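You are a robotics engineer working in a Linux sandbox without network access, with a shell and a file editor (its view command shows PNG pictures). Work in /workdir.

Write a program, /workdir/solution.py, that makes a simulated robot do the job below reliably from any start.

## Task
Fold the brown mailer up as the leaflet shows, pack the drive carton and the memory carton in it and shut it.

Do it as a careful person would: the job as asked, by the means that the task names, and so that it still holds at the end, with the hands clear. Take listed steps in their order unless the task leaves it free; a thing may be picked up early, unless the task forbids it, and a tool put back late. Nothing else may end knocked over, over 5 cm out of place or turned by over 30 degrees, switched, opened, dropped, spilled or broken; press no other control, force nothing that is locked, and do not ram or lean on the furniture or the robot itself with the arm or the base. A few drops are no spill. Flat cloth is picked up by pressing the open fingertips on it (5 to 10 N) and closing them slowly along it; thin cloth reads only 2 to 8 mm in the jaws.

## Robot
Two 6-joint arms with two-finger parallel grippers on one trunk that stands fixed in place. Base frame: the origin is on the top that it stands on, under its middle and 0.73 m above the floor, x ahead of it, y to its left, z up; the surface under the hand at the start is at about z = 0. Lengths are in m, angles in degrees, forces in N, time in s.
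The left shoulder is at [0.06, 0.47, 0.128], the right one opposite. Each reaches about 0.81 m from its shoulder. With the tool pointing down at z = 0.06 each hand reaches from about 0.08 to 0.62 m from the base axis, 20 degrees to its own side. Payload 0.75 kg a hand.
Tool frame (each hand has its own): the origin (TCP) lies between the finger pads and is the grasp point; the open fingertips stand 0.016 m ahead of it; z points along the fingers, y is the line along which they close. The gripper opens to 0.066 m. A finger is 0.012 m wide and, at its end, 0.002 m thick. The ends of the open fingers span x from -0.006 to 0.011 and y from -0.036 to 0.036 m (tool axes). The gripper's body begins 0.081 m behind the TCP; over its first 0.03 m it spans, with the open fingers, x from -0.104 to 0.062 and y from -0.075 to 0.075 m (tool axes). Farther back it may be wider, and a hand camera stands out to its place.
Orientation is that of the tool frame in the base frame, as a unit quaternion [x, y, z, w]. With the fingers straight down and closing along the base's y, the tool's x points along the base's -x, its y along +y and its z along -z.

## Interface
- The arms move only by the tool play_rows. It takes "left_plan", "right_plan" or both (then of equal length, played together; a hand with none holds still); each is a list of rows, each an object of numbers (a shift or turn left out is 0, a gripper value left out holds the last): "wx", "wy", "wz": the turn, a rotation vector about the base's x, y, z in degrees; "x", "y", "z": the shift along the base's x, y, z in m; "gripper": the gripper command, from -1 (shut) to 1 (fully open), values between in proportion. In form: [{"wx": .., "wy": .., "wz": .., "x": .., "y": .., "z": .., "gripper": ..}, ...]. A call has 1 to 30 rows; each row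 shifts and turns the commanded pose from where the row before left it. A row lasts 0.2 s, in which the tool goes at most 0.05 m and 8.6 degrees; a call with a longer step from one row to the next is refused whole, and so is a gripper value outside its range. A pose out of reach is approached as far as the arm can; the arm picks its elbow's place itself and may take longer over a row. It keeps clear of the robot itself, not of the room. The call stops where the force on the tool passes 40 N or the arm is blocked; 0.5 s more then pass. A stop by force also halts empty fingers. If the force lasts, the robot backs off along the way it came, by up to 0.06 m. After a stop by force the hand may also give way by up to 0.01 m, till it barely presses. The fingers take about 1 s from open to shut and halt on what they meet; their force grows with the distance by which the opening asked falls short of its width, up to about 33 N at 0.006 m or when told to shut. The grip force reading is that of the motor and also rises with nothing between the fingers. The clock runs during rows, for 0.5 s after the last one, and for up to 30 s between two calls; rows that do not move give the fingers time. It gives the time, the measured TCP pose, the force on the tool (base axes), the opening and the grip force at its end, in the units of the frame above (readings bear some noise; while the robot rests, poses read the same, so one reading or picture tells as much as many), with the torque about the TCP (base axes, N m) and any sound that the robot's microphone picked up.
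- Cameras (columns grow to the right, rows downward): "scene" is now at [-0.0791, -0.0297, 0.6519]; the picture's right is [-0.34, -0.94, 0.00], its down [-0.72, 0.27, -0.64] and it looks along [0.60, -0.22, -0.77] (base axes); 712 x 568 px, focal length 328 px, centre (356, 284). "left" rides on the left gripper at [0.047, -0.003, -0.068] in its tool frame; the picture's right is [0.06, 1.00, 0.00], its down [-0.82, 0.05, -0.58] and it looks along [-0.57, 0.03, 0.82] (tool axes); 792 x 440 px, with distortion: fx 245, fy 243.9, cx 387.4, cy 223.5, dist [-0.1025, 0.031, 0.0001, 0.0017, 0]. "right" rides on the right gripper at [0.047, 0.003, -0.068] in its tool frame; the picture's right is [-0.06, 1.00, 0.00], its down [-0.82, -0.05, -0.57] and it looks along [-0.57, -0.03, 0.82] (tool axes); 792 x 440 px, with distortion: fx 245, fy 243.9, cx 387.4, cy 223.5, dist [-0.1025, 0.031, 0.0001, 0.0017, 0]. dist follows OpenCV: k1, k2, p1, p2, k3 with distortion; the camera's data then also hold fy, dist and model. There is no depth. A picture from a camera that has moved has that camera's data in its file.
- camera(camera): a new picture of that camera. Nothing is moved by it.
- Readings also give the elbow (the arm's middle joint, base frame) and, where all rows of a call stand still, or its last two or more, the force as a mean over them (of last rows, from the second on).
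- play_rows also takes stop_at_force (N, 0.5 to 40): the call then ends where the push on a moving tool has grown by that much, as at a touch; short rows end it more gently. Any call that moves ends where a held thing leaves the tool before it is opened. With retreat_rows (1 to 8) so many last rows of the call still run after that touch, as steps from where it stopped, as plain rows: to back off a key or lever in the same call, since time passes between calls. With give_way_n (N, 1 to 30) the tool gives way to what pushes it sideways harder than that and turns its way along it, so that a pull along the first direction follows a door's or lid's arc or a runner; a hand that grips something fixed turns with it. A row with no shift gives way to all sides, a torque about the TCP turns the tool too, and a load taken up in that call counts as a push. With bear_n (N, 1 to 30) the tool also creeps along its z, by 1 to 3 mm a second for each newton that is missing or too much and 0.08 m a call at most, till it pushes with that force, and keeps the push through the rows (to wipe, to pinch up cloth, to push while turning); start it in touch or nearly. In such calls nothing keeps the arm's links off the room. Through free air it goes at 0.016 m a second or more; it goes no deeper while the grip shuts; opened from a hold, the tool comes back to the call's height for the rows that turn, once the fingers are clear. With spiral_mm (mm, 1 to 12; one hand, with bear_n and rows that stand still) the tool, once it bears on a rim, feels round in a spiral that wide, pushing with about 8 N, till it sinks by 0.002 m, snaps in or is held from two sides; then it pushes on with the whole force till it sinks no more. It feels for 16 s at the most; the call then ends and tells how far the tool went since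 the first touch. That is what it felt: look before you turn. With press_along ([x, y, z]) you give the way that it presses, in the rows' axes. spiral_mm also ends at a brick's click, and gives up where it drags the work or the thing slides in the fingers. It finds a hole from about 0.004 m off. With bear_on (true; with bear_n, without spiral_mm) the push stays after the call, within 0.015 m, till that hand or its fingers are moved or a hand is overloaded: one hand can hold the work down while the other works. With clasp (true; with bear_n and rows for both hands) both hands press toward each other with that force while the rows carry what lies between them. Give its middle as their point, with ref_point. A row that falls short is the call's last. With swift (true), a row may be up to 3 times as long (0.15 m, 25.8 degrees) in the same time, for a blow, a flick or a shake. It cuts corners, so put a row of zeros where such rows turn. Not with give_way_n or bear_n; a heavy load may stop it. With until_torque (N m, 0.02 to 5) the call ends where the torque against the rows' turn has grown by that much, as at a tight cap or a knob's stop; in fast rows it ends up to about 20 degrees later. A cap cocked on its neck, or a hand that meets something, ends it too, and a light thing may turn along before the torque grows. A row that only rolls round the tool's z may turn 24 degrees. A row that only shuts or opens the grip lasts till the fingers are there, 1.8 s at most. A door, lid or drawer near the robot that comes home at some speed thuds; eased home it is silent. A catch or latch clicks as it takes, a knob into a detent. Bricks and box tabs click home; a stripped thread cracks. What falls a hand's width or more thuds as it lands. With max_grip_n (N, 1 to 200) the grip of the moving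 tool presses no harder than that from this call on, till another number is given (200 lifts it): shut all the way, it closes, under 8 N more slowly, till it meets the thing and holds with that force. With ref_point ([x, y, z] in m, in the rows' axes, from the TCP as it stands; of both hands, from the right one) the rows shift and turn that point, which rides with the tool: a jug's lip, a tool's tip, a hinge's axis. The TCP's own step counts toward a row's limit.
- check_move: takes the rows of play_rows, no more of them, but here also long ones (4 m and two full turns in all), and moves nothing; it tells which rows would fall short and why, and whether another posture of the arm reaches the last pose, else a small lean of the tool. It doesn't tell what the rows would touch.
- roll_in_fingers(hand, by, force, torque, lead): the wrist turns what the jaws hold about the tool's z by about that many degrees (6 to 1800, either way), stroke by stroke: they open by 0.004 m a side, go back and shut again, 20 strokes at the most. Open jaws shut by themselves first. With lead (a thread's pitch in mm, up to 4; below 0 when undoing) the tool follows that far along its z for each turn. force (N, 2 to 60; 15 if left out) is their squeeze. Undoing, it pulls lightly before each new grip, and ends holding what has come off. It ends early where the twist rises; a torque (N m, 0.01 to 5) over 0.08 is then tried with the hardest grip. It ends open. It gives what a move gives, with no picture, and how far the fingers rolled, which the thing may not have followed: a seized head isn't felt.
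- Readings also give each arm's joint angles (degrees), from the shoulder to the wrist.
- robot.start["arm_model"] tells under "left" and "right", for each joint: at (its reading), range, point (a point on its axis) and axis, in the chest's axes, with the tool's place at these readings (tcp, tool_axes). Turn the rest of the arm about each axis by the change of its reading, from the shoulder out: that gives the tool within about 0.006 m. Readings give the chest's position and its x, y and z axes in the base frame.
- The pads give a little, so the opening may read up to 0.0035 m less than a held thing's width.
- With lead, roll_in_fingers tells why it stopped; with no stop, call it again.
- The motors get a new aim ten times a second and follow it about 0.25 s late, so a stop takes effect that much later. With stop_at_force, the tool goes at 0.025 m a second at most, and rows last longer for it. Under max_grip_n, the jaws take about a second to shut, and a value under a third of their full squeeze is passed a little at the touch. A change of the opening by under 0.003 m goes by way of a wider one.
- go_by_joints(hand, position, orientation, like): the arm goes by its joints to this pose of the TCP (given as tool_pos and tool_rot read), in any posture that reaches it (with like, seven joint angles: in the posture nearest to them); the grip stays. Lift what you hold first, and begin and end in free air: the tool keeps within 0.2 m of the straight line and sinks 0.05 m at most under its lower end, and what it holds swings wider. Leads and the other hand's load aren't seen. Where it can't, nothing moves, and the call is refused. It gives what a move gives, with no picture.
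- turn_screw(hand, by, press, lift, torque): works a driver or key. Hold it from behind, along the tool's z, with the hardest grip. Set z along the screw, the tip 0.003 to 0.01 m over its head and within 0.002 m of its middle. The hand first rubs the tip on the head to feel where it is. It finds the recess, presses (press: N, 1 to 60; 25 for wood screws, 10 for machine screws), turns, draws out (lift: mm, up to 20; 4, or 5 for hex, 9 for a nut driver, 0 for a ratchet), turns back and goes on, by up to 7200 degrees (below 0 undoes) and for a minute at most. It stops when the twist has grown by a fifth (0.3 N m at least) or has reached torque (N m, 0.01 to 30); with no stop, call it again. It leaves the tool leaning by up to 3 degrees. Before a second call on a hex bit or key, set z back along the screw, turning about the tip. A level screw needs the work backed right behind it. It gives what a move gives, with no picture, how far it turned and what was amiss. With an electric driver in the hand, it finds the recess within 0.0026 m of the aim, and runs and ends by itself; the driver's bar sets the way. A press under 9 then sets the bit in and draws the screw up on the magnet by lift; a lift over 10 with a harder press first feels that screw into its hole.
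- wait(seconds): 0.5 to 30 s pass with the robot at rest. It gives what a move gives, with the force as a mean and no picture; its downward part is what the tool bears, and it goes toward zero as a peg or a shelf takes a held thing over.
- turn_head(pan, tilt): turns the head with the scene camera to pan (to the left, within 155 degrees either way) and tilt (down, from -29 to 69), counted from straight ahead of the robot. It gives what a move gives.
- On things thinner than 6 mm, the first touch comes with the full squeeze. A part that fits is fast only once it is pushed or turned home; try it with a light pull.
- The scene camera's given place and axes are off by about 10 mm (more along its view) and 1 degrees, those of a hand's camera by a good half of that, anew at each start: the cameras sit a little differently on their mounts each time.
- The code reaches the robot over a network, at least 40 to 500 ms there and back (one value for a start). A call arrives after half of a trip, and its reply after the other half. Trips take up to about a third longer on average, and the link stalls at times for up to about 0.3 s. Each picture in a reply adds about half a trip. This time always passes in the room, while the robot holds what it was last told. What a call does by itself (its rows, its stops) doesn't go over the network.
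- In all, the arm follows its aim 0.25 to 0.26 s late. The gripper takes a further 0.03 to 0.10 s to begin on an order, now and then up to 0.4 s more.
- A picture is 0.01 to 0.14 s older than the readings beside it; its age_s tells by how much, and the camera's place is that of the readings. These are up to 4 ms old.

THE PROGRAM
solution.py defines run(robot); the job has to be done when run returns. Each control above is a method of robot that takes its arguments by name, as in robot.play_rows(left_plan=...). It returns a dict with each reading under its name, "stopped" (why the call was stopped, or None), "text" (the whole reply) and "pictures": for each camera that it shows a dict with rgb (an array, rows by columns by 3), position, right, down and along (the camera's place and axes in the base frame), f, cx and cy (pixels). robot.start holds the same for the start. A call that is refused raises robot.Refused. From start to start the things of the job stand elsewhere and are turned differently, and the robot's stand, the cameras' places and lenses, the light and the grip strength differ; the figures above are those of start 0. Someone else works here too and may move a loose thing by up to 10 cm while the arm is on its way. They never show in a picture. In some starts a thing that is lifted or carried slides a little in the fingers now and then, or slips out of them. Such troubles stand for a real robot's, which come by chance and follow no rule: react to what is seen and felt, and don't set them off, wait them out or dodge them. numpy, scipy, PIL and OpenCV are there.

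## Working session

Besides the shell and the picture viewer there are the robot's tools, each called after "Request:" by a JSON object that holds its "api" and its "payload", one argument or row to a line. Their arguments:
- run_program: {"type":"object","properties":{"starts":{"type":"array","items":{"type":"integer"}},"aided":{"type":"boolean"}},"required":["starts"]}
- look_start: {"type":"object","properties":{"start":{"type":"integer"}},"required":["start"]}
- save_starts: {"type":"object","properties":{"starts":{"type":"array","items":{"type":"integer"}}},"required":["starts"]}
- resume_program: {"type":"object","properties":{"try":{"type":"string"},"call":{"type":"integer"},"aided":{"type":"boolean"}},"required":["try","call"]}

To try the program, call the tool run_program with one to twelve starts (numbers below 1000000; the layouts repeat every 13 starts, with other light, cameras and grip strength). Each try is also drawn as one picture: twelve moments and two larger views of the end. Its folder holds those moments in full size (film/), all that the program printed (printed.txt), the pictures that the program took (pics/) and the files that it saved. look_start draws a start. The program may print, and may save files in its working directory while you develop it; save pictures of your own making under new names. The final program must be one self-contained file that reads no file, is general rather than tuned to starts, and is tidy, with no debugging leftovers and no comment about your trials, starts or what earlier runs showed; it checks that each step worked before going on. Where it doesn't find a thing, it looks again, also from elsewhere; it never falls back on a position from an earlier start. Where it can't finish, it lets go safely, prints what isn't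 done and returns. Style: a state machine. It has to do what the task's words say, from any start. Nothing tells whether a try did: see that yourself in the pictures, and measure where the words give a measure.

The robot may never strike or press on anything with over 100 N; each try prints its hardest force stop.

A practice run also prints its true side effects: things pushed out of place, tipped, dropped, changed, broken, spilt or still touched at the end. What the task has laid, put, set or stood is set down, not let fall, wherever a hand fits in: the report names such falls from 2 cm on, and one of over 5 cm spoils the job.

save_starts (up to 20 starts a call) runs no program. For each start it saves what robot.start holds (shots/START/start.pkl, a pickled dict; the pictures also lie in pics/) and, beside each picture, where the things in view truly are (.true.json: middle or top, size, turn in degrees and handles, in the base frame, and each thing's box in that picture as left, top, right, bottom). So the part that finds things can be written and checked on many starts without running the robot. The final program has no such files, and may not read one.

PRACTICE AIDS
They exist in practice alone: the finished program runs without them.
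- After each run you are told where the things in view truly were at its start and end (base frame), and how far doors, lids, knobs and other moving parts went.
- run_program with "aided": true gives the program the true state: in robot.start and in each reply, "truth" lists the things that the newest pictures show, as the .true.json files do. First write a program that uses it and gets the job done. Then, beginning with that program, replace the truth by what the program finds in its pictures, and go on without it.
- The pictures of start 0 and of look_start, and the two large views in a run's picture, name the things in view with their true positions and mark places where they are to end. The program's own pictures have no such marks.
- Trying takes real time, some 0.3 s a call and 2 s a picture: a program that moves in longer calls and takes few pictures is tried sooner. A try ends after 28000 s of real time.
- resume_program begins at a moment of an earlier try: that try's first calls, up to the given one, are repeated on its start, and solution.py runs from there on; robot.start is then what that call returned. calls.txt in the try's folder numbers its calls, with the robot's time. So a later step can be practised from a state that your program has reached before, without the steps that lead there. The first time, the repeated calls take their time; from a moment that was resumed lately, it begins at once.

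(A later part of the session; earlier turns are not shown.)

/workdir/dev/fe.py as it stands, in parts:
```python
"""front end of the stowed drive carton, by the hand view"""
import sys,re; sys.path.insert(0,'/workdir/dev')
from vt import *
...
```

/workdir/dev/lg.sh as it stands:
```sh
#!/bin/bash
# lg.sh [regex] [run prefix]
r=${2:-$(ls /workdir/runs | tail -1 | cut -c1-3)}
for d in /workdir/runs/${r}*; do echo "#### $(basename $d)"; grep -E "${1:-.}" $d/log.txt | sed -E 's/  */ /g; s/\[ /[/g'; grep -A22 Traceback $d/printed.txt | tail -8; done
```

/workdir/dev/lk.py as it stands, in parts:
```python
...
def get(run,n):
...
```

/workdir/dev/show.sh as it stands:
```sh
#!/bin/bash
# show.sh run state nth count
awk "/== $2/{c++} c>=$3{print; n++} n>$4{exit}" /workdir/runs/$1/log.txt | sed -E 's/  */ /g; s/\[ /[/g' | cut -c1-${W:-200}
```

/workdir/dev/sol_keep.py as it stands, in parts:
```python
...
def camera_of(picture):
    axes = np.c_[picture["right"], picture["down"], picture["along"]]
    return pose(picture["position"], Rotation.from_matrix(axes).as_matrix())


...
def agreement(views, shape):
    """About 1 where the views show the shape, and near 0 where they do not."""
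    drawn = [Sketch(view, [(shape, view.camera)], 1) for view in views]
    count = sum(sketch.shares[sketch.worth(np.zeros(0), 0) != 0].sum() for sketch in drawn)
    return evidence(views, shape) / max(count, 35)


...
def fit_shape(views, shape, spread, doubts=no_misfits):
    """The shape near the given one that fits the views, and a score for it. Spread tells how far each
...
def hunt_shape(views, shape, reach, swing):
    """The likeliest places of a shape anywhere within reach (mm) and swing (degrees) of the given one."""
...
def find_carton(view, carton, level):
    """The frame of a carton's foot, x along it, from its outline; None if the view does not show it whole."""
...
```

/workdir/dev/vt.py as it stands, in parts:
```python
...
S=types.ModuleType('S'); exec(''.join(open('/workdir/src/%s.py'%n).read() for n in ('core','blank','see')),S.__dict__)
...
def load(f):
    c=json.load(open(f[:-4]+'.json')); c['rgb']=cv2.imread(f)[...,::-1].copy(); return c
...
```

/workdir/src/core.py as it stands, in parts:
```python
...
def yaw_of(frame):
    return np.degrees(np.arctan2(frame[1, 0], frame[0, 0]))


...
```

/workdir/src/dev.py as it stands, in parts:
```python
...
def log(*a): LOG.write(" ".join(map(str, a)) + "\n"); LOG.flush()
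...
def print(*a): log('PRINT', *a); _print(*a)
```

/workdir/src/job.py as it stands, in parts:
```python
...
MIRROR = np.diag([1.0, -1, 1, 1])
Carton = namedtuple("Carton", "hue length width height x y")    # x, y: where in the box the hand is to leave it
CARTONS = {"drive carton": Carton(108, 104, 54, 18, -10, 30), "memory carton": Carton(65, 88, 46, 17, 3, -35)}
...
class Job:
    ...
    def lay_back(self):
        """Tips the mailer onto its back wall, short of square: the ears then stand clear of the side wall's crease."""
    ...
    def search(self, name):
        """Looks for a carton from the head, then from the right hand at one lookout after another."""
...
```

```bash
cd /workdir; sed -n 300,318p runs/098_start53/calls.txt | cut -c1-200; ls runs/098_start53 runs/098_start53/film | grep -v pkl | head -40
```

```text
300 670.2 s play_rows
301 670.2 s camera
302 678.9 s play_rows
303 682.4 s play_rows
304 683.3 s play_rows
305 684.1 s play_rows
306 684.9 s play_rows
307 691.0 s play_rows
308 693.2 s play_rows
309 697.7 s play_rows
310 699.1 s play_rows
311 701.5 s play_rows
312 703.6 s play_rows
313 704.5 s play_rows
314 705.5 s play_rows
315 711.8 s play_rows
316 711.9 s camera
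317 712.5 s camera
318 735.4 s play_rows
runs/098_start53:
calls.txt
film
film.png
log.txt
pics
printed.txt
solution.py

runs/098_start53/film:
00_0s.png
01_105s.png
02_163s.png
03_298s.png
04_392s.png
05_467s.png
06_539s.png
07_600s.png
08_626s.png
09_706s.png
10_774s.png
11_885s.png
```

```bash
cd /workdir; grep -h "PRINT" runs/09[3-8]*/log.txt | sed -E 's/[0-9]+/N/g' | sort | uniq -c | sort -rn | head -40; grep -l "has been moved" runs/09[3-8]*/log.txt
```

```text
     31 PRINT The mailer is folded, packed and shut.
      7 PRINT tuck_flap: the tuck flap is not behind the front wall
      6 PRINT grip_flap: the tuck flap is not gripped
      6 PRINT fetch: a hand does not get where it should: right hand out of reach, approached as far as the arm can: row N (row N: the arm would meet the robot's body; short by N.N m and N.N degrees)
      5 PRINT press_lid: the lid does not stay shut
      5 PRINT leave_wall: the left wall springs open
      5 PRINT grip_front: the front wall is not gripped
      4 PRINT recover: the mailer is not seen
      4 PRINT recover: a hand does not get where it should: left hand out of reach, approached as far as the arm can: row N (row N: the arm would meet the robot's body; short by N.N m and N.N degrees)
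      4 PRINT grip_front: the mailer has been moved
      3 PRINT roll_inner: a hand does not get where it should: stopped in row N (right hand): the force on the tool passed its limit at N N
      2 PRINT Not done: tuck flap, lid
      2 PRINT Not done: lid
      1 PRINT tuck_flap: the mailer is not seen
      1 PRINT stow: the drive carton does not lie in the box
      1 PRINT press_lid: the mailer is not seen
      1 PRINT lay_back: a hand does not get where it should: stopped in row N (right hand): the force on the tool passed its limit at N N
      1 PRINT grip_flap: a hand does not get where it should: stopped in row N (left hand): the force on the tool passed its limit at N N
      1 PRINT give_up: a hand does not get where it should: left hand out of reach, approached as far as the arm can: row N (row N: the arm would meet the robot's body; short by N.N m and N.N degrees)
      1 PRINT fetch: the memory carton has been moved
      1 PRINT fetch: the drive carton is not gripped
      1 PRINT Not done: memory carton, lid wings, tuck flap, lid
      1 PRINT Not done: left wall, drive carton, memory carton, lid wings, tuck flap, lid
runs/093_start13/log.txt
runs/093_start15/log.txt
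runs/093_start19/log.txt
runs/093_start20/log.txt
```

```bash
cd /workdir; grep -n "== lay_back" runs/098_start55/log.txt | head; W=230 dev/show.sh 098_start55 lay_back 2 44
```

```text
81:100 == lay_back clock 296
133:157 == lay_back clock 459
157:177 == lay_back clock 521
189:207 == lay_back clock 607
198:213 == lay_back clock 619
216:231 == lay_back clock 669
247:259 == lay_back clock 750
278:289 == lay_back clock 834
311:322 == lay_back clock 922
325:334 == lay_back clock 956
157 == lay_back clock 459
158 mv lay_back+11 R[13 -98 45] e[-2 4 9] r[1 -1 1] F[-1 5 14] o8.4/21
159 look lay_back+12 fit 0.85 (403 -2 y-1.8 t78 l1 r-1) err [-1 2 -1] [-1 -19 1] B=83/91
159 == raise_side clock 464
161 mv raise_side+9 L[36 199 -27] e[1 -1 -2] F[-4 6 13] o0.0
162 mv raise_side+11 L[39 107 83] e[2 0 -3] F[-3 11 8] o0.0
163 mv raise_side+13 L[33 174 72] e[-2 -1 2] F[0 -8 -12] o0.0
164 look raise_side+14 fit 1.03 (385 3 y2.6 t71 l0 r-0) err [-3 3 4] [0 -13 2] B=83/89 l.be=83/87 l.S=45/48
164 == roll_inner clock 478
165 mv roll_inner+6 L[2 191 43] e[1 -1 0] F[1 11 5] o49.4
166 mv roll_inner+10 L[2 120 85] e[1 -1 1] F[4 12 1] o49.4
167 mv roll_inner+12 R[-20 -96 29] e[11 3 6] r[1 -1 0] F[15 1 7] o8.2/21
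168 look roll_inner+12 fit 1.29 (379 -1 y-0.1 t76 l2 r1) err [1 1 1] [0 1 0] B=83/79 l.fe=89/90 l.be=89/90 l.S=89/89
169 !! roll_inner+12 stopped in row 5 (right hand): the force on the tool passed its limit at 40 N [] [0. 3. 0.3] [-1.5 4.4 4.3]
170 mv roll_inner+12 R[-7 -93 25] e[21 4 5] r[0 0 -1] F[27 -12 10] o8.2/21
171 look roll_inner+12 fit 1.18 (385 -4 y-1.5 t87 l5 r0) err [-6 -1 -4] [-1 3 0]
172 !! roll_inner+12 stopped in row 3 (right hand): the force on the tool passed its limit at 40 N [] [-0.1 4.4 -0.5] [-2.4 1.4 5.5]
173 !! roll_inner+12 stopped in row 6 (right hand): the force on the tool passed its limit at 40 N [] [-0.8 0.2 2.9] [-3.4 -3. 7.5]
174 !! roll_inner+12 stopped in row 7 (right hand): the force on the tool passed its limit at 40 N [] [-0.5 0.7 2.9] [-0.3 -1. 5.9]
PRINT roll_inner: a hand does not get where it should: stopped in row 7 (right hand): the force on the tool passed its limit at 40 N
174 == recover clock 515
175 mv withdraw+7 L[105 160 131] e[8 -3 4] F[-9 -2 -1] o49.4
176 mv withdraw+8 L[118 288 58] e[-1 0 -3] F[-8 5 9] o49.4
177 look recover+14 fit 1.00 (388 -2 y-2.2 t90 l12 r-0) err [-10 3 -6] [-1 4 2] F=83/78 Lid=7/4 l.be=83/90 l.top=1/40 l.in=1/50
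177 == lay_back clock 521
178 mv lay_back+11 R[-12 -93 4] e[6 3 4] r[1 0 -2] F[-6 13 3] o8.2/22
179 look lay_back+12 fit 1.06 (399 2 y-1.5 t85 l2 r0) err [-14 4 -8] [-1 4 2] F=83/78 Lid=3/3
179 == roll_inner clock 526
181 mv roll_inner+6 L[-4 192 44] e[0 0 2] F[2 9 6] o49.4
182 mv roll_inner+10 L[-3 120 71] e[1 0 2] F[7 11 3] o49.5
183 mv roll_inner+12 R[2 -98 24] e[15 2 3] r[0 0 -1] F[22 -18 6] o8.2/21
184 look roll_inner+12 fit 1.10 (401 -2 y-2.0 t89 l7 r-1) err [-14 2 -7] [-1 6 1] l.be=89/90 l.S=87/89
185 mv roll_inner+13 L[-5 77 61] e[0 0 2] F[5 11 2] o50.9
186 look roll_inner+14 fit 1.02 (401 -3 y-2.4 t90 l8 r-1) err [-12 2 -6] [0 5 1] l.fe=94/90 l.be=96/90 l.S=90/91 l.top=80/67 l.in=10/18
187 !! roll_inner+15 stopped in row 6 (left hand): the held thing left the tool [] [3.8 -9.9 0. ] [1.4 -3. 4.1]
188 mv roll_inner+15 L[-13 81 35] e[-1 -1 5] F[0 8 6] o36.3
189 look roll_inner+16 fit 1.06 (405 -9 y-3.9 t90 l10 r-1) err [-9 0 -3] [0 5 1] B=82/88 l.fe=89/90 l.be=89/90 l.in=54/38
190 !! roll_inner+17 stopped in row 5 (left hand): the held thing left the tool [] [2.5 -13. -5.6] [-0.3 -1.8 4.7]
193 mv roll_inner+17 L[-19 90 12] e[-1 1 0] F[6 -4 -2] o23.1
194 mv roll_inner+18 L[-19 101 27] e[-1 6 -5] F[-4 -11 -11] o11.3/4
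195 look roll_inner+19 fit 1.13 (400 -4 y-2.5 t92 l11 r-1) err [-10 -3 -5] [-1 4 1] B=82/87 l.top=70/77 l.in=108/99
196 mv seat_tabs+3 L[-19 99 19] e[-1 7 -4] F[-5 -3 -6] o8.6/18
197 mv seat_tabs+4 L[-19 99 19] e[-1 7 -3] F[-3 -6 -7] o8.9/11
198 mv seat_tabs+6 L[-18 103 23] e[2 -4 1] F[5 11 2] o16.5
199 mv seat_tabs+8 L[-24 100 21] e[-5 1 2] F[-8 -15 -2] o20.6
```

```bash
cd /workdir; W=200 dev/show.sh 098_start55 hand_over 1 24; echo; W=200 dev/show.sh 098_start56 hand_over 1 36
```

```text
136 == hand_over clock 398
140 mv hand_over+2 R[-12 -96 16] e[-2 -1 2] F[4 3 -2] o23.9
141 mv hand_over+3 R[-15 -95 19] e[-5 0 5] F[4 -6 3] o8.4/21
142 mv hand_over+5 L[38 49 23] e[2 0 1] r[0 -1 0] F[7 -4 0] o51.0
143 mv hand_over+6 L[45 96 87] e[-3 3 -3] r[1 1 0] F[-10 -11 0] o50.1
144 mv hand_over+7 L[134 237 46] e[3 -1 -1] r[0 -1 0] F[-7 8 7] o50.1
145 look hand_over+9 fit 1.21 (425 68 y10.6 t90 l1 r0) err [1 0 -1] [0 1 0] F=83/83 r.in=110/100
146 mv hand_over+11 R[-40 -133 92] e[8 3 -4] r[0 -1 -1] F[8 -10 13] o8.4/21
147 look hand_over+12 fit 1.29 (320 3 y-0.2 t1 l1 r-0) err [0 0 1] [0 -1 0] B=83/84
147 == fold_ears clock 424
148 mv push_ear+12 L[-96 128 39] e[1 0 0] F[-7 11 5] o0.2
149 mv push_ear+14 L[-45 63 37] e[-2 0 -3] F[-2 3 4] o0.2
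150 mv push_ear+15 L[-30 170 47] e[-5 0 -3] F[11 -6 -6] o0.2
151 mv push_ear+12 L[86 128 39] e[2 0 1] F[-10 8 4] o0.2
152 mv push_ear+14 L[42 62 41] e[-2 0 0] F[-12 10 2] o0.2
153 mv push_ear+15 L[23 169 49] e[-2 -1 -1] F[11 -8 -6] o0.2
154 mv fold_ears+7 L[1 207 75] e[1 2 0] F[12 -10 0] o66.0
156 look fold_ears+8 fit 1.23 (318 4 y-0.0 t0 l1 r-0) err [0 2 1] [0 0 0] l.fe=80/78 l.S=-0/0
157 mv fold_ears+12 L[41 247 122] e[1 -3 2] F[0 -1 -9] o0.0
157 == lay_back clock 459
158 mv lay_back+11 R[13 -98 45] e[-2 4 9] r[1 -1 1] F[-1 5 14] o8.4/21
159 look lay_back+12 fit 0.85 (403 -2 y-1.8 t78 l1 r-1) err [-1 2 -1] [-1 -19 1] B=83/91
159 == raise_side clock 464
161 mv raise_side+9 L[36 199 -27] e[1 -1 -2] F[-4 6 13] o0.0
162 mv raise_side+11 L[39 107 83] e[2 0 -3] F[-3 11 8] o0.0

145 == hand_over clock 385
149 mv hand_over+2 R[-8 -95 16] e[2 -1 2] F[5 0 -2] o23.7
150 mv hand_over+3 R[-9 -95 16] e[1 0 2] F[4 -1 0] o8.5/29
151 mv hand_over+5 L[38 49 24] e[4 -7 3] r[-1 0 1] F[6 -5 0] o50.7
152 mv hand_over+6 L[50 91 88] e[3 -1 -3] r[1 0 0] F[-9 -12 -1] o50.3
153 mv hand_over+7 L[132 240 57] e[2 -1 2] r[1 1 -1] F[-8 7 9] o50.3
154 look hand_over+9 fit 1.17 (423 57 y6.5 t91 l1 r0) err [0 0 0] [0 0 0] F=84/84 r.top=82/80 r.in=98/100
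155 mv hand_over+11 R[-41 -133 84] e[8 3 1] r[-1 0 0] F[1 -12 15] o8.5/29
156 look hand_over+12 fit 1.20 (310 3 y-0.6 t1 l1 r-0) err [2 1 0] [0 0 0]
156 == fold_ears clock 409
158 mv push_ear+12 L[-91 127 42] e[1 -1 0] F[-10 9 3] o0.0
160 mv push_ear+14 L[-40 62 37] e[-2 0 -1] F[-1 4 -7] o0.0
161 mv push_ear+15 L[-27 168 53] e[-2 -2 3] F[13 -6 -4] o0.0
164 mv push_ear+12 L[81 128 38] e[-2 0 -1] F[14 -9 -6] o0.0
166 mv push_ear+14 L[46 60 43] e[2 -2 2] F[-11 9 5] o0.0
167 mv push_ear+15 L[27 169 51] e[2 -1 1] F[11 -7 -6] o0.0
168 mv fold_ears+7 L[-6 204 72] e[-6 -1 -3] F[14 -10 0] o65.7
170 look fold_ears+8 fit 1.15 (309 3 y-0.8 t-1 l2 r0) err [0 -1 1] [0 1 0] l.be=84/78 l.S=0/0
171 mv fold_ears+12 L[42 248 122] e[2 -2 2] F[-2 -1 -10] o0.0
171 == lay_back clock 449
172 mv lay_back+11 R[25 -101 52] e[-2 -3 5] r[0 -1 -1] F[2 0 6] o8.5/29
173 look lay_back+12 fit 1.19 (400 -3 y0.6 t84 l-0 r0) err [-1 1 0] [0 1 0]
173 == raise_side clock 453
174 mv raise_side+9 L[32 202 -24] e[-3 2 1] F[7 -2 -4] o0.0
175 mv raise_side+11 L[34 110 83] e[-3 3 -3] F[-1 12 8] o0.0
176 mv raise_side+13 L[35 172 73] e[0 -3 3] F[-2 -11 -11] o0.0
177 look raise_side+14 fit 1.18 (398 -1 y2.3 t85 l-1 r-0) err [-1 2 0] [0 0 0] l.fe=85/87 l.S=41/42
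177 == roll_inner clock 465
179 mv roll_inner+6 L[-5 191 42] e[-1 -1 0] F[5 13 4] o49.6
180 mv roll_inner+10 L[-6 120 69] e[-3 -1 1] F[7 11 1] o49.4
181 mv roll_inner+12 R[-8 -97 18] e[4 -5 1] r[-1 0 0] F[4 0 -1] o8.5/30
182 mv roll_inner+12 R[-9 -96 14] e[10 -3 1] r[0 -1 0] F[12 -5 4] o8.5/29
183 mv roll_inner+12 R[-9 -96 14] e[12 -3 0] r[0 -1 0] F[14 -4 3] o8.5/29
184 look roll_inner+12 fit 1.26 (403 -5 y0.4 t90 l-1 r-0) err [0 0 0] [0 0 0] l.fe=90/90 l.be=90/90 l.S=90/89 l.top=5/4
185 mv roll_inner+13 L[-9 78 55] e[-4 1 -4] F[7 19 2] o50.7
186 look roll_inner+14 fit 1.24 (404 -5 y-0.8 t90 l-0 r-0) err [0 2 1] [0 0 0] l.top=76/64 l.in=10/15
187 mv roll_inner+15 L[-12 80 27] e[0 -1 -3] F[6 16 9] o37.2
```

```bash
cd /workdir; for r in 095 097 098; do dev/lg.sh "lay_back\+1[12]|look hand_over\+11|look roll_inner\+12" $r | awk '/####/{printf "\n%s:", $2; s=0; next} /hand_over/{s=1} s&&/mv lay_back/{printf " %s %s %s F%s %s %s|", $4,$5,$6,$13,$14,$15} s&&/look lay_back/{printf " %s %s err%s %s|", $5,$9,$16,$17} s&&/look roll/{printf " %s", $9}' ; done | cut -c1-200
```

```text
095_start28:
095_start31:
095_start32:
095_start33:
095_start36:
095_start37:
095_start38:
095_start39:
095_start40:
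095_start41:
097_start42:
097_start43:
097_start44:
097_start45:
097_start47:
097_start54:
098_start46:
098_start48:
098_start49:
098_start50:
098_start51:
098_start52:
098_start53:
098_start55:
098_start56:
098_start67:
```

```bash
cd /workdir; cat > dev/lb.py <<'E'
import sys,glob,re
for r in sys.argv[1:]:
  for f in sorted(glob.glob('/workdir/runs/%s*/log.txt'%r)):
    L=[re.sub(r' +',' ',l).replace('[ ','[').strip() for l in open(f)]
    i=[k for k,l in enumerate(L) if '== hand_over' in l]
    if not i: continue
    out=[]; 
    for l in L[i[-1]:]:
        if '== leave_wall' in l or '== recover' in l: out.append(l.split()[2]); break
        m=re.search(r'mv lay_back.*(F\[.*?\]) o.*/(\d+)',l)
        if m: out.append(m[1]+'g'+m[2])
        m=re.search(r'look (lay_back|raise_side|roll_inner\+12).* fit (\S+) .* t(-?\d+) l(-?\d+).* err \[.*?\] \[-?\d+ (-?\d+)',l)
        if m: out.append('%s %s t%s/%d l%s'%(m[1][:3],m[2],m[3],int(m[3])+int(m[5]),m[4]))
    print(f.split('/')[-2][-7:],' | '.join(out))
E
python3 dev/lb.py 095 097 098
```

```text
start28 F[0 2 6]g33 | lay 1.19 t85/86 l-0 | rai 1.19 t85/86 l-0 | rol 1.24 t90/90 l-0 | leave_wall
start31 F[-3 -1 13]g30 | lay 1.02 t75/63 l0 | rai 1.21 t63/63 l0 | rol 1.17 t88/88 l1 | leave_wall
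start32 F[-2 0 11]g23 | lay 1.19 t74/72 l-0 | rai 1.18 t72/73 l-1 | rol 1.21 t90/89 l0 | leave_wall
start33 F[0 1 8]g24 | lay 1.25 t86/86 l-0 | rai 1.23 t86/87 l-1 | rol 1.16 t89/88 l-0 | leave_wall
start36 F[2 4 5]g33 | lay 1.22 t86/86 l-0 | rai 1.22 t86/86 l-1 | rol 1.22 t90/90 l-0 | leave_wall
start37 F[2 3 7]g31 | lay 1.19 t85/86 l0 | rai 1.18 t86/87 l-0 | rol 1.26 t90/90 l0 | leave_wall
start38 F[0 1 9]g25 | lay 1.18 t84/84 l-0 | rai 1.20 t84/85 l-1 | rol 1.19 t90/90 l-1 | leave_wall
start39 F[0 2 10]g33 | lay 1.26 t85/85 l-0 | rai 1.22 t85/86 l0 | rol 1.24 t89/89 l0 | leave_wall
start40 F[1 2 6]g33 | lay 1.26 t85/86 l-0 | rai 1.20 t86/87 l-1 | rol 1.20 t89/90 l-0 | leave_wall
start41 F[1 2 7]g33 | lay 1.17 t83/85 l0 | rai 1.13 t84/85 l-0 | rol 1.18 t90/90 l-1 | leave_wall
start42 F[2 3 8]g33 | lay 1.22 t82/84 l0 | rai 1.20 t83/85 l0 | rol 1.20 t89/90 l-0 | leave_wall
start43 F[0 -1 8]g33 | lay 1.24 t86/86 l-0 | rai 1.19 t86/87 l-1 | rol 1.17 t89/90 l-1 | leave_wall
start44 F[-1 2 13]g28 | lay 1.12 t74/74 l-0 | rai 1.10 t74/74 l-0 | rol 1.19 t90/90 l1 | leave_wall
start45 F[-1 0 9]g33 | lay 1.21 t78/77 l-1 | rai 1.24 t78/78 l-1 | rol 1.23 t90/90 l-1 | leave_wall
start47 F[2 4 6]g34 | lay 1.10 t84/86 l-0 | rai 1.06 t86/87 l-1 | rol 1.16 t88/90 l-2 | leave_wall
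start54 F[0 2 6]g29 | lay 1.13 t84/85 l-0 | rai 1.09 t84/85 l-1 | rol 1.20 t89/90 l-0 | leave_wall
start46 F[0 2 7]g29 | lay 1.23 t86/86 l-0 | rai 1.21 t87/87 l-1 | rol 1.28 t90/90 l-0 | leave_wall
start48 F[-1 1 12]g26 | lay 1.19 t82/83 l-1 | rai 1.17 t83/83 l-1 | rol 1.24 t89/89 l0 | leave_wall
start49 F[2 3 7]g33 | lay 1.15 t86/86 l-0 | rai 1.14 t87/87 l-1 | rol 1.18 t90/90 l-0 | leave_wall
start50 F[-2 5 15]g25 | lay 1.19 t72/70 l-0 | rai 1.18 t70/70 l-0 | rol 1.13 t87/88 l1 | rol 1.07 t88/89 l1 | leave_wall
start51 F[2 1 5]g33 | lay 1.24 t85/86 l-1 | rai 1.24 t86/86 l-1 | rol 1.19 t90/90 l-1 | leave_wall
start52 F[-1 -2 9]g31 | lay 1.13 t84/84 l0 | rai 1.14 t85/85 l-0 | rol 1.19 t90/90 l-0 | leave_wall
start53 F[2 3 8]g32 | lay 1.21 t85/85 l-1 | rai 1.18 t86/86 l-1 | rol 1.19 t88/87 l-0 | leave_wall
start55 F[-1 5 14]g21 | lay 0.85 t78/59 l1 | rai 1.03 t71/58 l0 | rol 1.29 t76/77 l2 | rol 1.18 t87/90 l5 | recover
start56 F[2 0 6]g29 | lay 1.19 t84/85 l-0 | rai 1.18 t85/85 l-1 | rol 1.26 t90/90 l-1 | leave_wall
start67 F[2 3 5]g23 | lay 1.23 t83/84 l-0 | rai 1.21 t84/85 l-0 | rol 1.24 t89/90 l-1 | leave_wall
```

```bash
cd /workdir; cat > dev/fits.py <<'E'
import sys,glob,re,collections
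import numpy as np
D=collections.defaultdict(list)
for r in sys.argv[1:]:
  for f in sorted(glob.glob('/workdir/runs/%s*/log.txt'%r)):
    st=''
    for l in open(f):
        l=re.sub(r' +',' ',l).replace('[ ','[')
        if '== ' in l: st=l.split()[2]
        m=re.search(r'look (\S+) fit (\S+) .* err \[(.*?)\] \[(.*?)\]',l)
        if m: D[m[1] if 'look_at' not in m[1] else 'lid@'+st].append((float(m[2]),max(abs(int(x)) for x in m[3].split()),max(abs(int(x)) for x in m[4].split()),f.split('/')[-2].replace('_start','/')))
for k,v in D.items():
    v.sort(); print(k,len(v),'med %.2f'%np.median([x[0] for x in v]),*['%.2f:%d,%d(%s)'%x for x in v[:2] if x[0]<1.0],' worst',*['%.2f:%d,%d(%s)'%x for x in sorted(v,key=lambda x:-x[1]-x[2])[:2] if x[1]+x[2]>7])
E
python3 dev/fits.py 095 097 098; cat dev/vt.py
```

```text
align+12 26 med 1.12  worst
align+18 43 med 1.12  worst
align+25 43 med 1.11 0.97:0,0(097/47) 0.99:0,0(097/54)  worst
lift_ear+8 31 med 1.05 0.93:1,0(097/47) 0.96:0,0(097/54)  worst
lift_ear+19 31 med 1.08 0.97:1,0(097/44)  worst
raise_front+9 26 med 1.08 0.98:1,0(097/47) 0.99:1,0(097/44)  worst
raise_front+23 26 med 1.08 0.97:1,0(097/47)  worst
grip_front+6 26 med 1.08 0.97:1,0(097/47)  worst
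grip_front+12 26 med 1.08 0.96:1,0(097/47)  worst
raise_back+4 26 med 1.19  worst
raise_back+17 26 med 1.08 0.93:1,0(095/41)  worst
fold_ears+8 52 med 1.17  worst
lay_back+6 26 med 1.17  worst
lay_back+9 48 med 1.20  worst
raise_side+14 52 med 1.19  worst 1.03:4,13(098/55)
roll_inner+12 60 med 1.20 0.82:25,8(098/55) 0.92:22,16(098/55)  worst 0.92:22,16(098/55) 0.82:25,8(098/55)
roll_inner+14 56 med 1.19 0.85:24,9(098/55) 0.95:18,10(098/55)  worst 0.85:24,9(098/55) 0.96:17,13(098/55)
roll_inner+16 56 med 1.17 0.95:16,8(098/55)  worst 0.95:16,8(098/55) 1.01:16,8(098/55)
roll_inner+19 56 med 1.17 0.99:1,0(098/48)  worst 1.01:19,9(098/55) 1.09:14,11(098/55)
hand_over+9 26 med 1.19  worst
hand_over+12 26 med 1.23  worst
lay_back+12 33 med 1.19 0.81:23,8(098/55) 0.85:2,19(098/55)  worst 0.92:26,10(098/55) 0.98:20,13(098/55)
leave_wall+3 30 med 1.19  worst 1.00:17,9(098/55) 1.04:14,10(098/55)
leave_wall+6 30 med 1.23  worst 1.07:15,9(098/55) 1.08:11,13(098/55)
set_down+7 25 med 1.27  worst
press_tabs+7 12 med 1.25  worst
fetch+3 78 med 1.27  worst
stow+7 38 med 1.25  worst
stow+15 38 med 1.26  worst
recover+25 3 med 1.23  worst
fold_wings+5 25 med 1.28  worst
fold_wings+6 25 med 1.23  worst
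fold_wings+16 25 med 1.24  worst 1.17:10,2(098/52) 1.22:7,2(098/67)
turn_box+6 25 med 1.25  worst
grip_flap+13 27 med 1.25  worst
lid@tuck_flap 27 med 1.17 0.54:39,89(098/53)  worst 0.54:39,89(098/53)
lid@press_lid 29 med 1.18 0.33:39,89(098/53)  worst 0.33:39,89(098/53)
lid@recover 10 med 1.19 0.22:39,89(098/53) 0.22:39,89(098/53)  worst 0.22:39,89(098/53) 0.22:39,89(098/53)
stow+8 12 med 1.23  worst
stow+16 12 med 1.22  worst
recover+14 8 med 1.00 0.94:17,9(098/55) 0.96:11,9(098/55)  worst 1.02:18,12(098/55) 0.94:17,9(098/55)
"""vision test helpers"""
import sys,pickle,glob,json,time,types,numpy as np,cv2
np.set_printoptions(precision=1,suppress=True,linewidth=200)
S=types.ModuleType('S'); exec(''.join(open('/workdir/src/%s.py'%n).read() for n in ('core','blank','see')),S.__dict__)
LAY=[(.326,.081,8.4),(.221,.018,-32.1),(.324,.054,-15.9),(.349,.031,18.6),(.24,.087,3.2),(.293,.042,18.6),(.252,.035,38.6),(.337,.013,11.5),(.331,.002,-7.7),(.237,.065,24.6),(.331,.054,-2.5),(.255,.075,-20.2),(.215,.014,13.2)]
def load(f):
    c=json.load(open(f[:-4]+'.json')); c['rgb']=cv2.imread(f)[...,::-1].copy(); return c
def draw(view,shape,scale=2,box=None,camera=None):
    im=cv2.resize(view.rgb,None,fx=scale,fy=scale,interpolation=cv2.INTER_CUBIC); sk=S.Sketch(view,[(shape,view.camera if camera is None else camera)],1); w=sk.worth(np.zeros(0),0)
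    for p,x in zip(view.project(sk.points),w): cv2.circle(im,tuple(np.int32((p+.5)*scale*16-8).tolist()),20,(0,255,0) if x>.1 else (255,0,0) if x<-.1 else (0,0,255),-1,cv2.LINE_AA,4)
    return im if box is None else im[int(box[1]*scale):int(box[3]*scale),int(box[0]*scale):int(box[2]*scale)]
def mont(ims,cols):
    h=max(i.shape[0] for i in ims); w=max(i.shape[1] for i in ims); W=np.zeros((h*((len(ims)+cols-1)//cols),w*cols,3),np.uint8)
    for j,im in enumerate(ims): W[h*(j//cols):h*(j//cols)+im.shape[0],w*(j%cols):w*(j%cols)+im.shape[1]]=im if im.ndim==3 else im[...,None]
    cv2.imwrite('/workdir/pics/a.png',W[...,::-1])
def nudged(cam,v): return S.pose(cam[:3,3]+v[:3],S.spin(v[3:])@cam[:3,:3])
NAMES={'front wall':'front','back wall':'back','lid':'lid','tuck flap':'flap'}
for w,sd in (('left',-1),('right',1)):
    for a,b in (('inner wall','inner'),('wall top','top'),('outer wall','outer'),('front ear','front ear'),('back ear','back ear'),('lid wing','wing')): NAMES[w+' '+a]=(b,sd)
def shape_of(truth,last={}):
    d={t['name']:t for t in truth}; s=dict(last)
    for n,t in d.items():
        if n[13:] in NAMES: s[NAMES[n[13:]]]=t['now']
    if 'brown mailer' in d:
        m=d['brown mailer']; yaw=m['yaw']-90; ax=[t['axis'] for n,t in d.items() if n[13:] in ('front wall','back wall','lid','tuck flap')]
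        s['roll']=0
        if ax:
            a=np.array(ax[0])*np.sign(ax[0][1]); yaw=np.degrees(np.arctan2(-a[0],a[1])); s['roll']=np.degrees(np.arcsin(a[2]))
        s.update(x=0,y=0,lift=0,yaw=yaw,tilt=m['tilt']); o=(np.array(m['centre'])-S.apply(S.box_of(s),(0,0,.0015)))*1e3; s.update(x=o[0],y=o[1],lift=o[2])
    return s
def scene8():
    v=S.View(load('/workdir/runs/005_start8/pics/003_scene.png')); sig=np.r_[[.01]*3,[.02]*3]; sh=dict(x=331,y=2,yaw=-7.7)
    model=lambda x:[(sh,nudged(v.given,x*sig))]
    x=S.refine([v],model,S.search([v],model,np.zeros(6),(8,5,3,2))); return model(x)[0][1]
```

```bash
cd /workdir; ls runs/098_start46/pics | head -8; ls runs/098_start46/pics | wc -l; cat runs/098_start46/printed.txt | head; du -sh runs; df -h . | tail -1; for s in 13 15 19 20; do grep -B3 "has been moved" runs/093_start$s/log.txt | sed -E 's/  */ /g' | cut -c1-170 | head -8; echo; done
```

```text
000_left.json
000_left.png
000_right.json
000_right.png
000_scene.json
000_scene.png
006_scene.json
006_scene.png
162
The mailer is folded, packed and shut.
4.1G	runs
/dev/vda        252G  5.6G   76G   7% /
82 == grip_front clock 182
84 mv grip_front+6 L[111 71 64] e[ 0 -3 1] F[-12 8 1] o49.3
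85 look grip_front+6 fit 1.16 (272 47 y6.3 t0 l0 r0) err [ 0 -1 0] [0 0 0] F=22/40
PRINT grip_front: the mailer has been moved

90 == grip_front clock 202
91 mv grip_front+6 L[109 73 63] e[-2 0 -1] F[ 2 -1 6] o49.6
92 look grip_front+6 fit 1.18 (261 52 y7.0 t0 l0 r0) err [0 0 0] [0 0 0]
PRINT grip_front: the mailer has been moved
--
104 == grip_front clock 233
106 mv grip_front+6 L[112 71 64] e[ 0 -2 0] F[-11 8 1] o49.4
107 look grip_front+6 fit 1.15 (283 66 y6.1 t0 l0 r0) err [1 0 0] [0 0 0] F=27/36 l.fe=43/56

226 look fetch+3 fit 1.29 (249 1 y0.3 t0 l0 r0) err [ 0 -1 0] [0 0 0]
228 mv fetch+11 R[ -2 -307 136] e[ 1 -1 2] F[0 0 6] o66.0
230 mv fetch+11 R[ -7 -313 64] e[-2 -1 0] F[0 1 7] o66.0
PRINT fetch: the memory carton has been moved

91 == grip_front clock 201
94 mv grip_front+6 L[110 75 62] e[-1 2 -2] F[ 7 -7 -1] o50.2
95 look grip_front+6 fit 1.13 (283 44 y1.3 t0 l0 r0) err [0 1 0] [0 0 0] F=26/34
PRINT grip_front: the mailer has been moved
```

```bash
cd /workdir; cat > dev/moved.py <<'E'
import sys; sys.path.insert(0,'/workdir/dev')
from vt import *
import re
from collections import namedtuple
C=namedtuple("C","hue length width height"); CS=[C(108,104,54,18),C(65,88,46,17)]
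class V(S.View):
    def __init__(s,p): s.picture,s.rgb=p,p['rgb']; s.camera=S.camera_of(p)
for r in sys.argv[1:]:
  for R in sorted(glob.glob('/workdir/runs/%s*'%r)):
    fs=sorted(glob.glob(R+'/pics/*_scene.png'))[1:]; out=[]
    for c in CS:
        last=None; o=[]
        for f in fs[::2]:
            p=S.find_carton(V(load(f)),c,0.004)
            if p is None: continue
            q=np.r_[p[:2,3]*1e3,S.yaw_of(p)%180]
            if q[1]>-110: continue
            if last is None or np.abs(q-last)[:2].max()>15: o.append('%s:%d,%d,%d'%(f.split('/')[-1][:3],*q)); last=q
        out.append(' '.join(o))
    print(R.split('/')[-1].replace('_start','/'),' || '.join(out))
E
time python3 dev/moved.py 093 095 097 098 | cut -c1-200
```

```text
093/13 006:272,-289,51 || 006:355,-351,53
093/14 006:229,-300,45 || 006:300,-369,45
093/15 006:320,-418,103 || 006:221,-441,104
093/17 006:246,-322,26 || 006:290,-414,23
093/19 006:236,-404,0 || 006:240,-301,179 264:221,-359,179
093/20 006:242,-349,44 || 006:308,-420,45
093/21 006:321,-405,81 || 006:218,-389,82
093/22 006:267,-300,155 || 006:225,-393,157
093/25 006:232,-315,90 || 006:134,-320,89
093/29 006:284,-427,27 || 006:240,-338,22
095/28 006:341,-443,101 || 006:236,-465,99
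095/31 006:350,-399,166 || 006:327,-499,165
095/32 006:244,-414,179 || 006:243,-311,179
095/33 006:257,-354,42 || 006:325,-427,44
095/36 006:145,-316,86 || 006:244,-323,83
095/37 006:222,-269,29 || 006:270,-353,30
095/38 006:261,-301,90 || 006:160,-306,89
095/39 006:223,-290,53 || 006:304,-351,52
095/40 006:230,-328,46 || 006:304,-401,45
095/41 006:333,-422,97 || 006:238,-443,97
097/42 006:273,-431,27 || 006:226,-340,29
097/43 006:239,-306,26 || 006:284,-395,29
097/44 006:312,-371,165 || 006:288,-466,164
097/45 006:232,-410,179 || 006:235,-310,0
097/47 006:299,-382,82 || 006:202,-367,82
097/54 006:306,-406,97 || 006:211,-428,105
098/46 006:221,-350,44 || 006:287,-420,45
098/48 006:273,-299,156 || 006:232,-392,157
098/49 006:135,-283,85 || 006:234,-289,89
098/50 006:218,-280,29 || 006:267,-365,29
098/51 006:276,-349,92 || 006:171,-354,91
098/52 006:230,-271,52 || 006:304,-329,52
098/53 006:229,-310,46 || 006:301,-380,45
098/55 006:264,-452,27 || 006:217,-359,29
098/56 006:241,-315,24 || 006:285,-405,29
098/67 006:322,-432,101 || 006:221,-454,97
real	1m38.365s
user	1m27.903s
sys	0m17.506s
```

```bash
cd /workdir; cat > dev/hu.py <<'E'
import sys; sys.path.insert(0,'/workdir/dev')
from lk import *
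for n in (317,324,331):
    d,views=get('098_start53',n); g=d['guess']; print({k:round(d['true'][k]) for k in ('x','y','yaw')},{k:round(g[k]) for k in ('x','y','yaw')})
    t=time.time(); H=S.hunt_shape(views[:1],g,120,90 if n==317 else 120); print(time.time()-t)
    for h in H:
        s,sc=S.fit_shape(views,h,{**d['spread'],'x':6,'y':6,'yaw':2}); print({k:round(h[k]) for k in ('x','y','yaw')},{k:round(s[k]) for k in ('x','y','yaw')},round(sc),'%.2f'%S.agreement(views,s))
E
python3 dev/hu.py
```

```text
{'x': 315, 'y': 11, 'yaw': 32} {'x': 244, 'y': 7, 'yaw': -21}
1.187917947769165
{'x': 320, 'y': 13, 'yaw': 33} {'x': 315, 'y': 13, 'yaw': 32} 187 1.14
{'x': 320, 'y': 13, 'yaw': 36} {'x': 315, 'y': 13, 'yaw': 32} 185 1.15
{'x': 320, 'y': 13, 'yaw': 30} {'x': 315, 'y': 13, 'yaw': 32} 187 1.13
{'x': 315, 'y': 11, 'yaw': 32} {'x': 270, 'y': 29, 'yaw': -57}
1.442730188369751
{'x': 318, 'y': 14, 'yaw': 33} {'x': 319, 'y': 14, 'yaw': 32} 241 1.13
{'x': 318, 'y': 14, 'yaw': 30} {'x': 319, 'y': 14, 'yaw': 31} 242 1.14
{'x': 311, 'y': 7, 'yaw': -147} {'x': 316, 'y': 11, 'yaw': -147} 215 1.00
{'x': 315, 'y': 11, 'yaw': 32} {'x': 270, 'y': 29, 'yaw': -57}
1.3471081256866455
{'x': 318, 'y': 14, 'yaw': -150} {'x': 316, 'y': 14, 'yaw': -149} 195 1.00
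{'x': 318, 'y': 14, 'yaw': -147} {'x': 316, 'y': 13, 'yaw': -148} 191 0.99
{'x': 318, 'y': 14, 'yaw': -153} {'x': 316, 'y': 14, 'yaw': -150} 194 1.01
```

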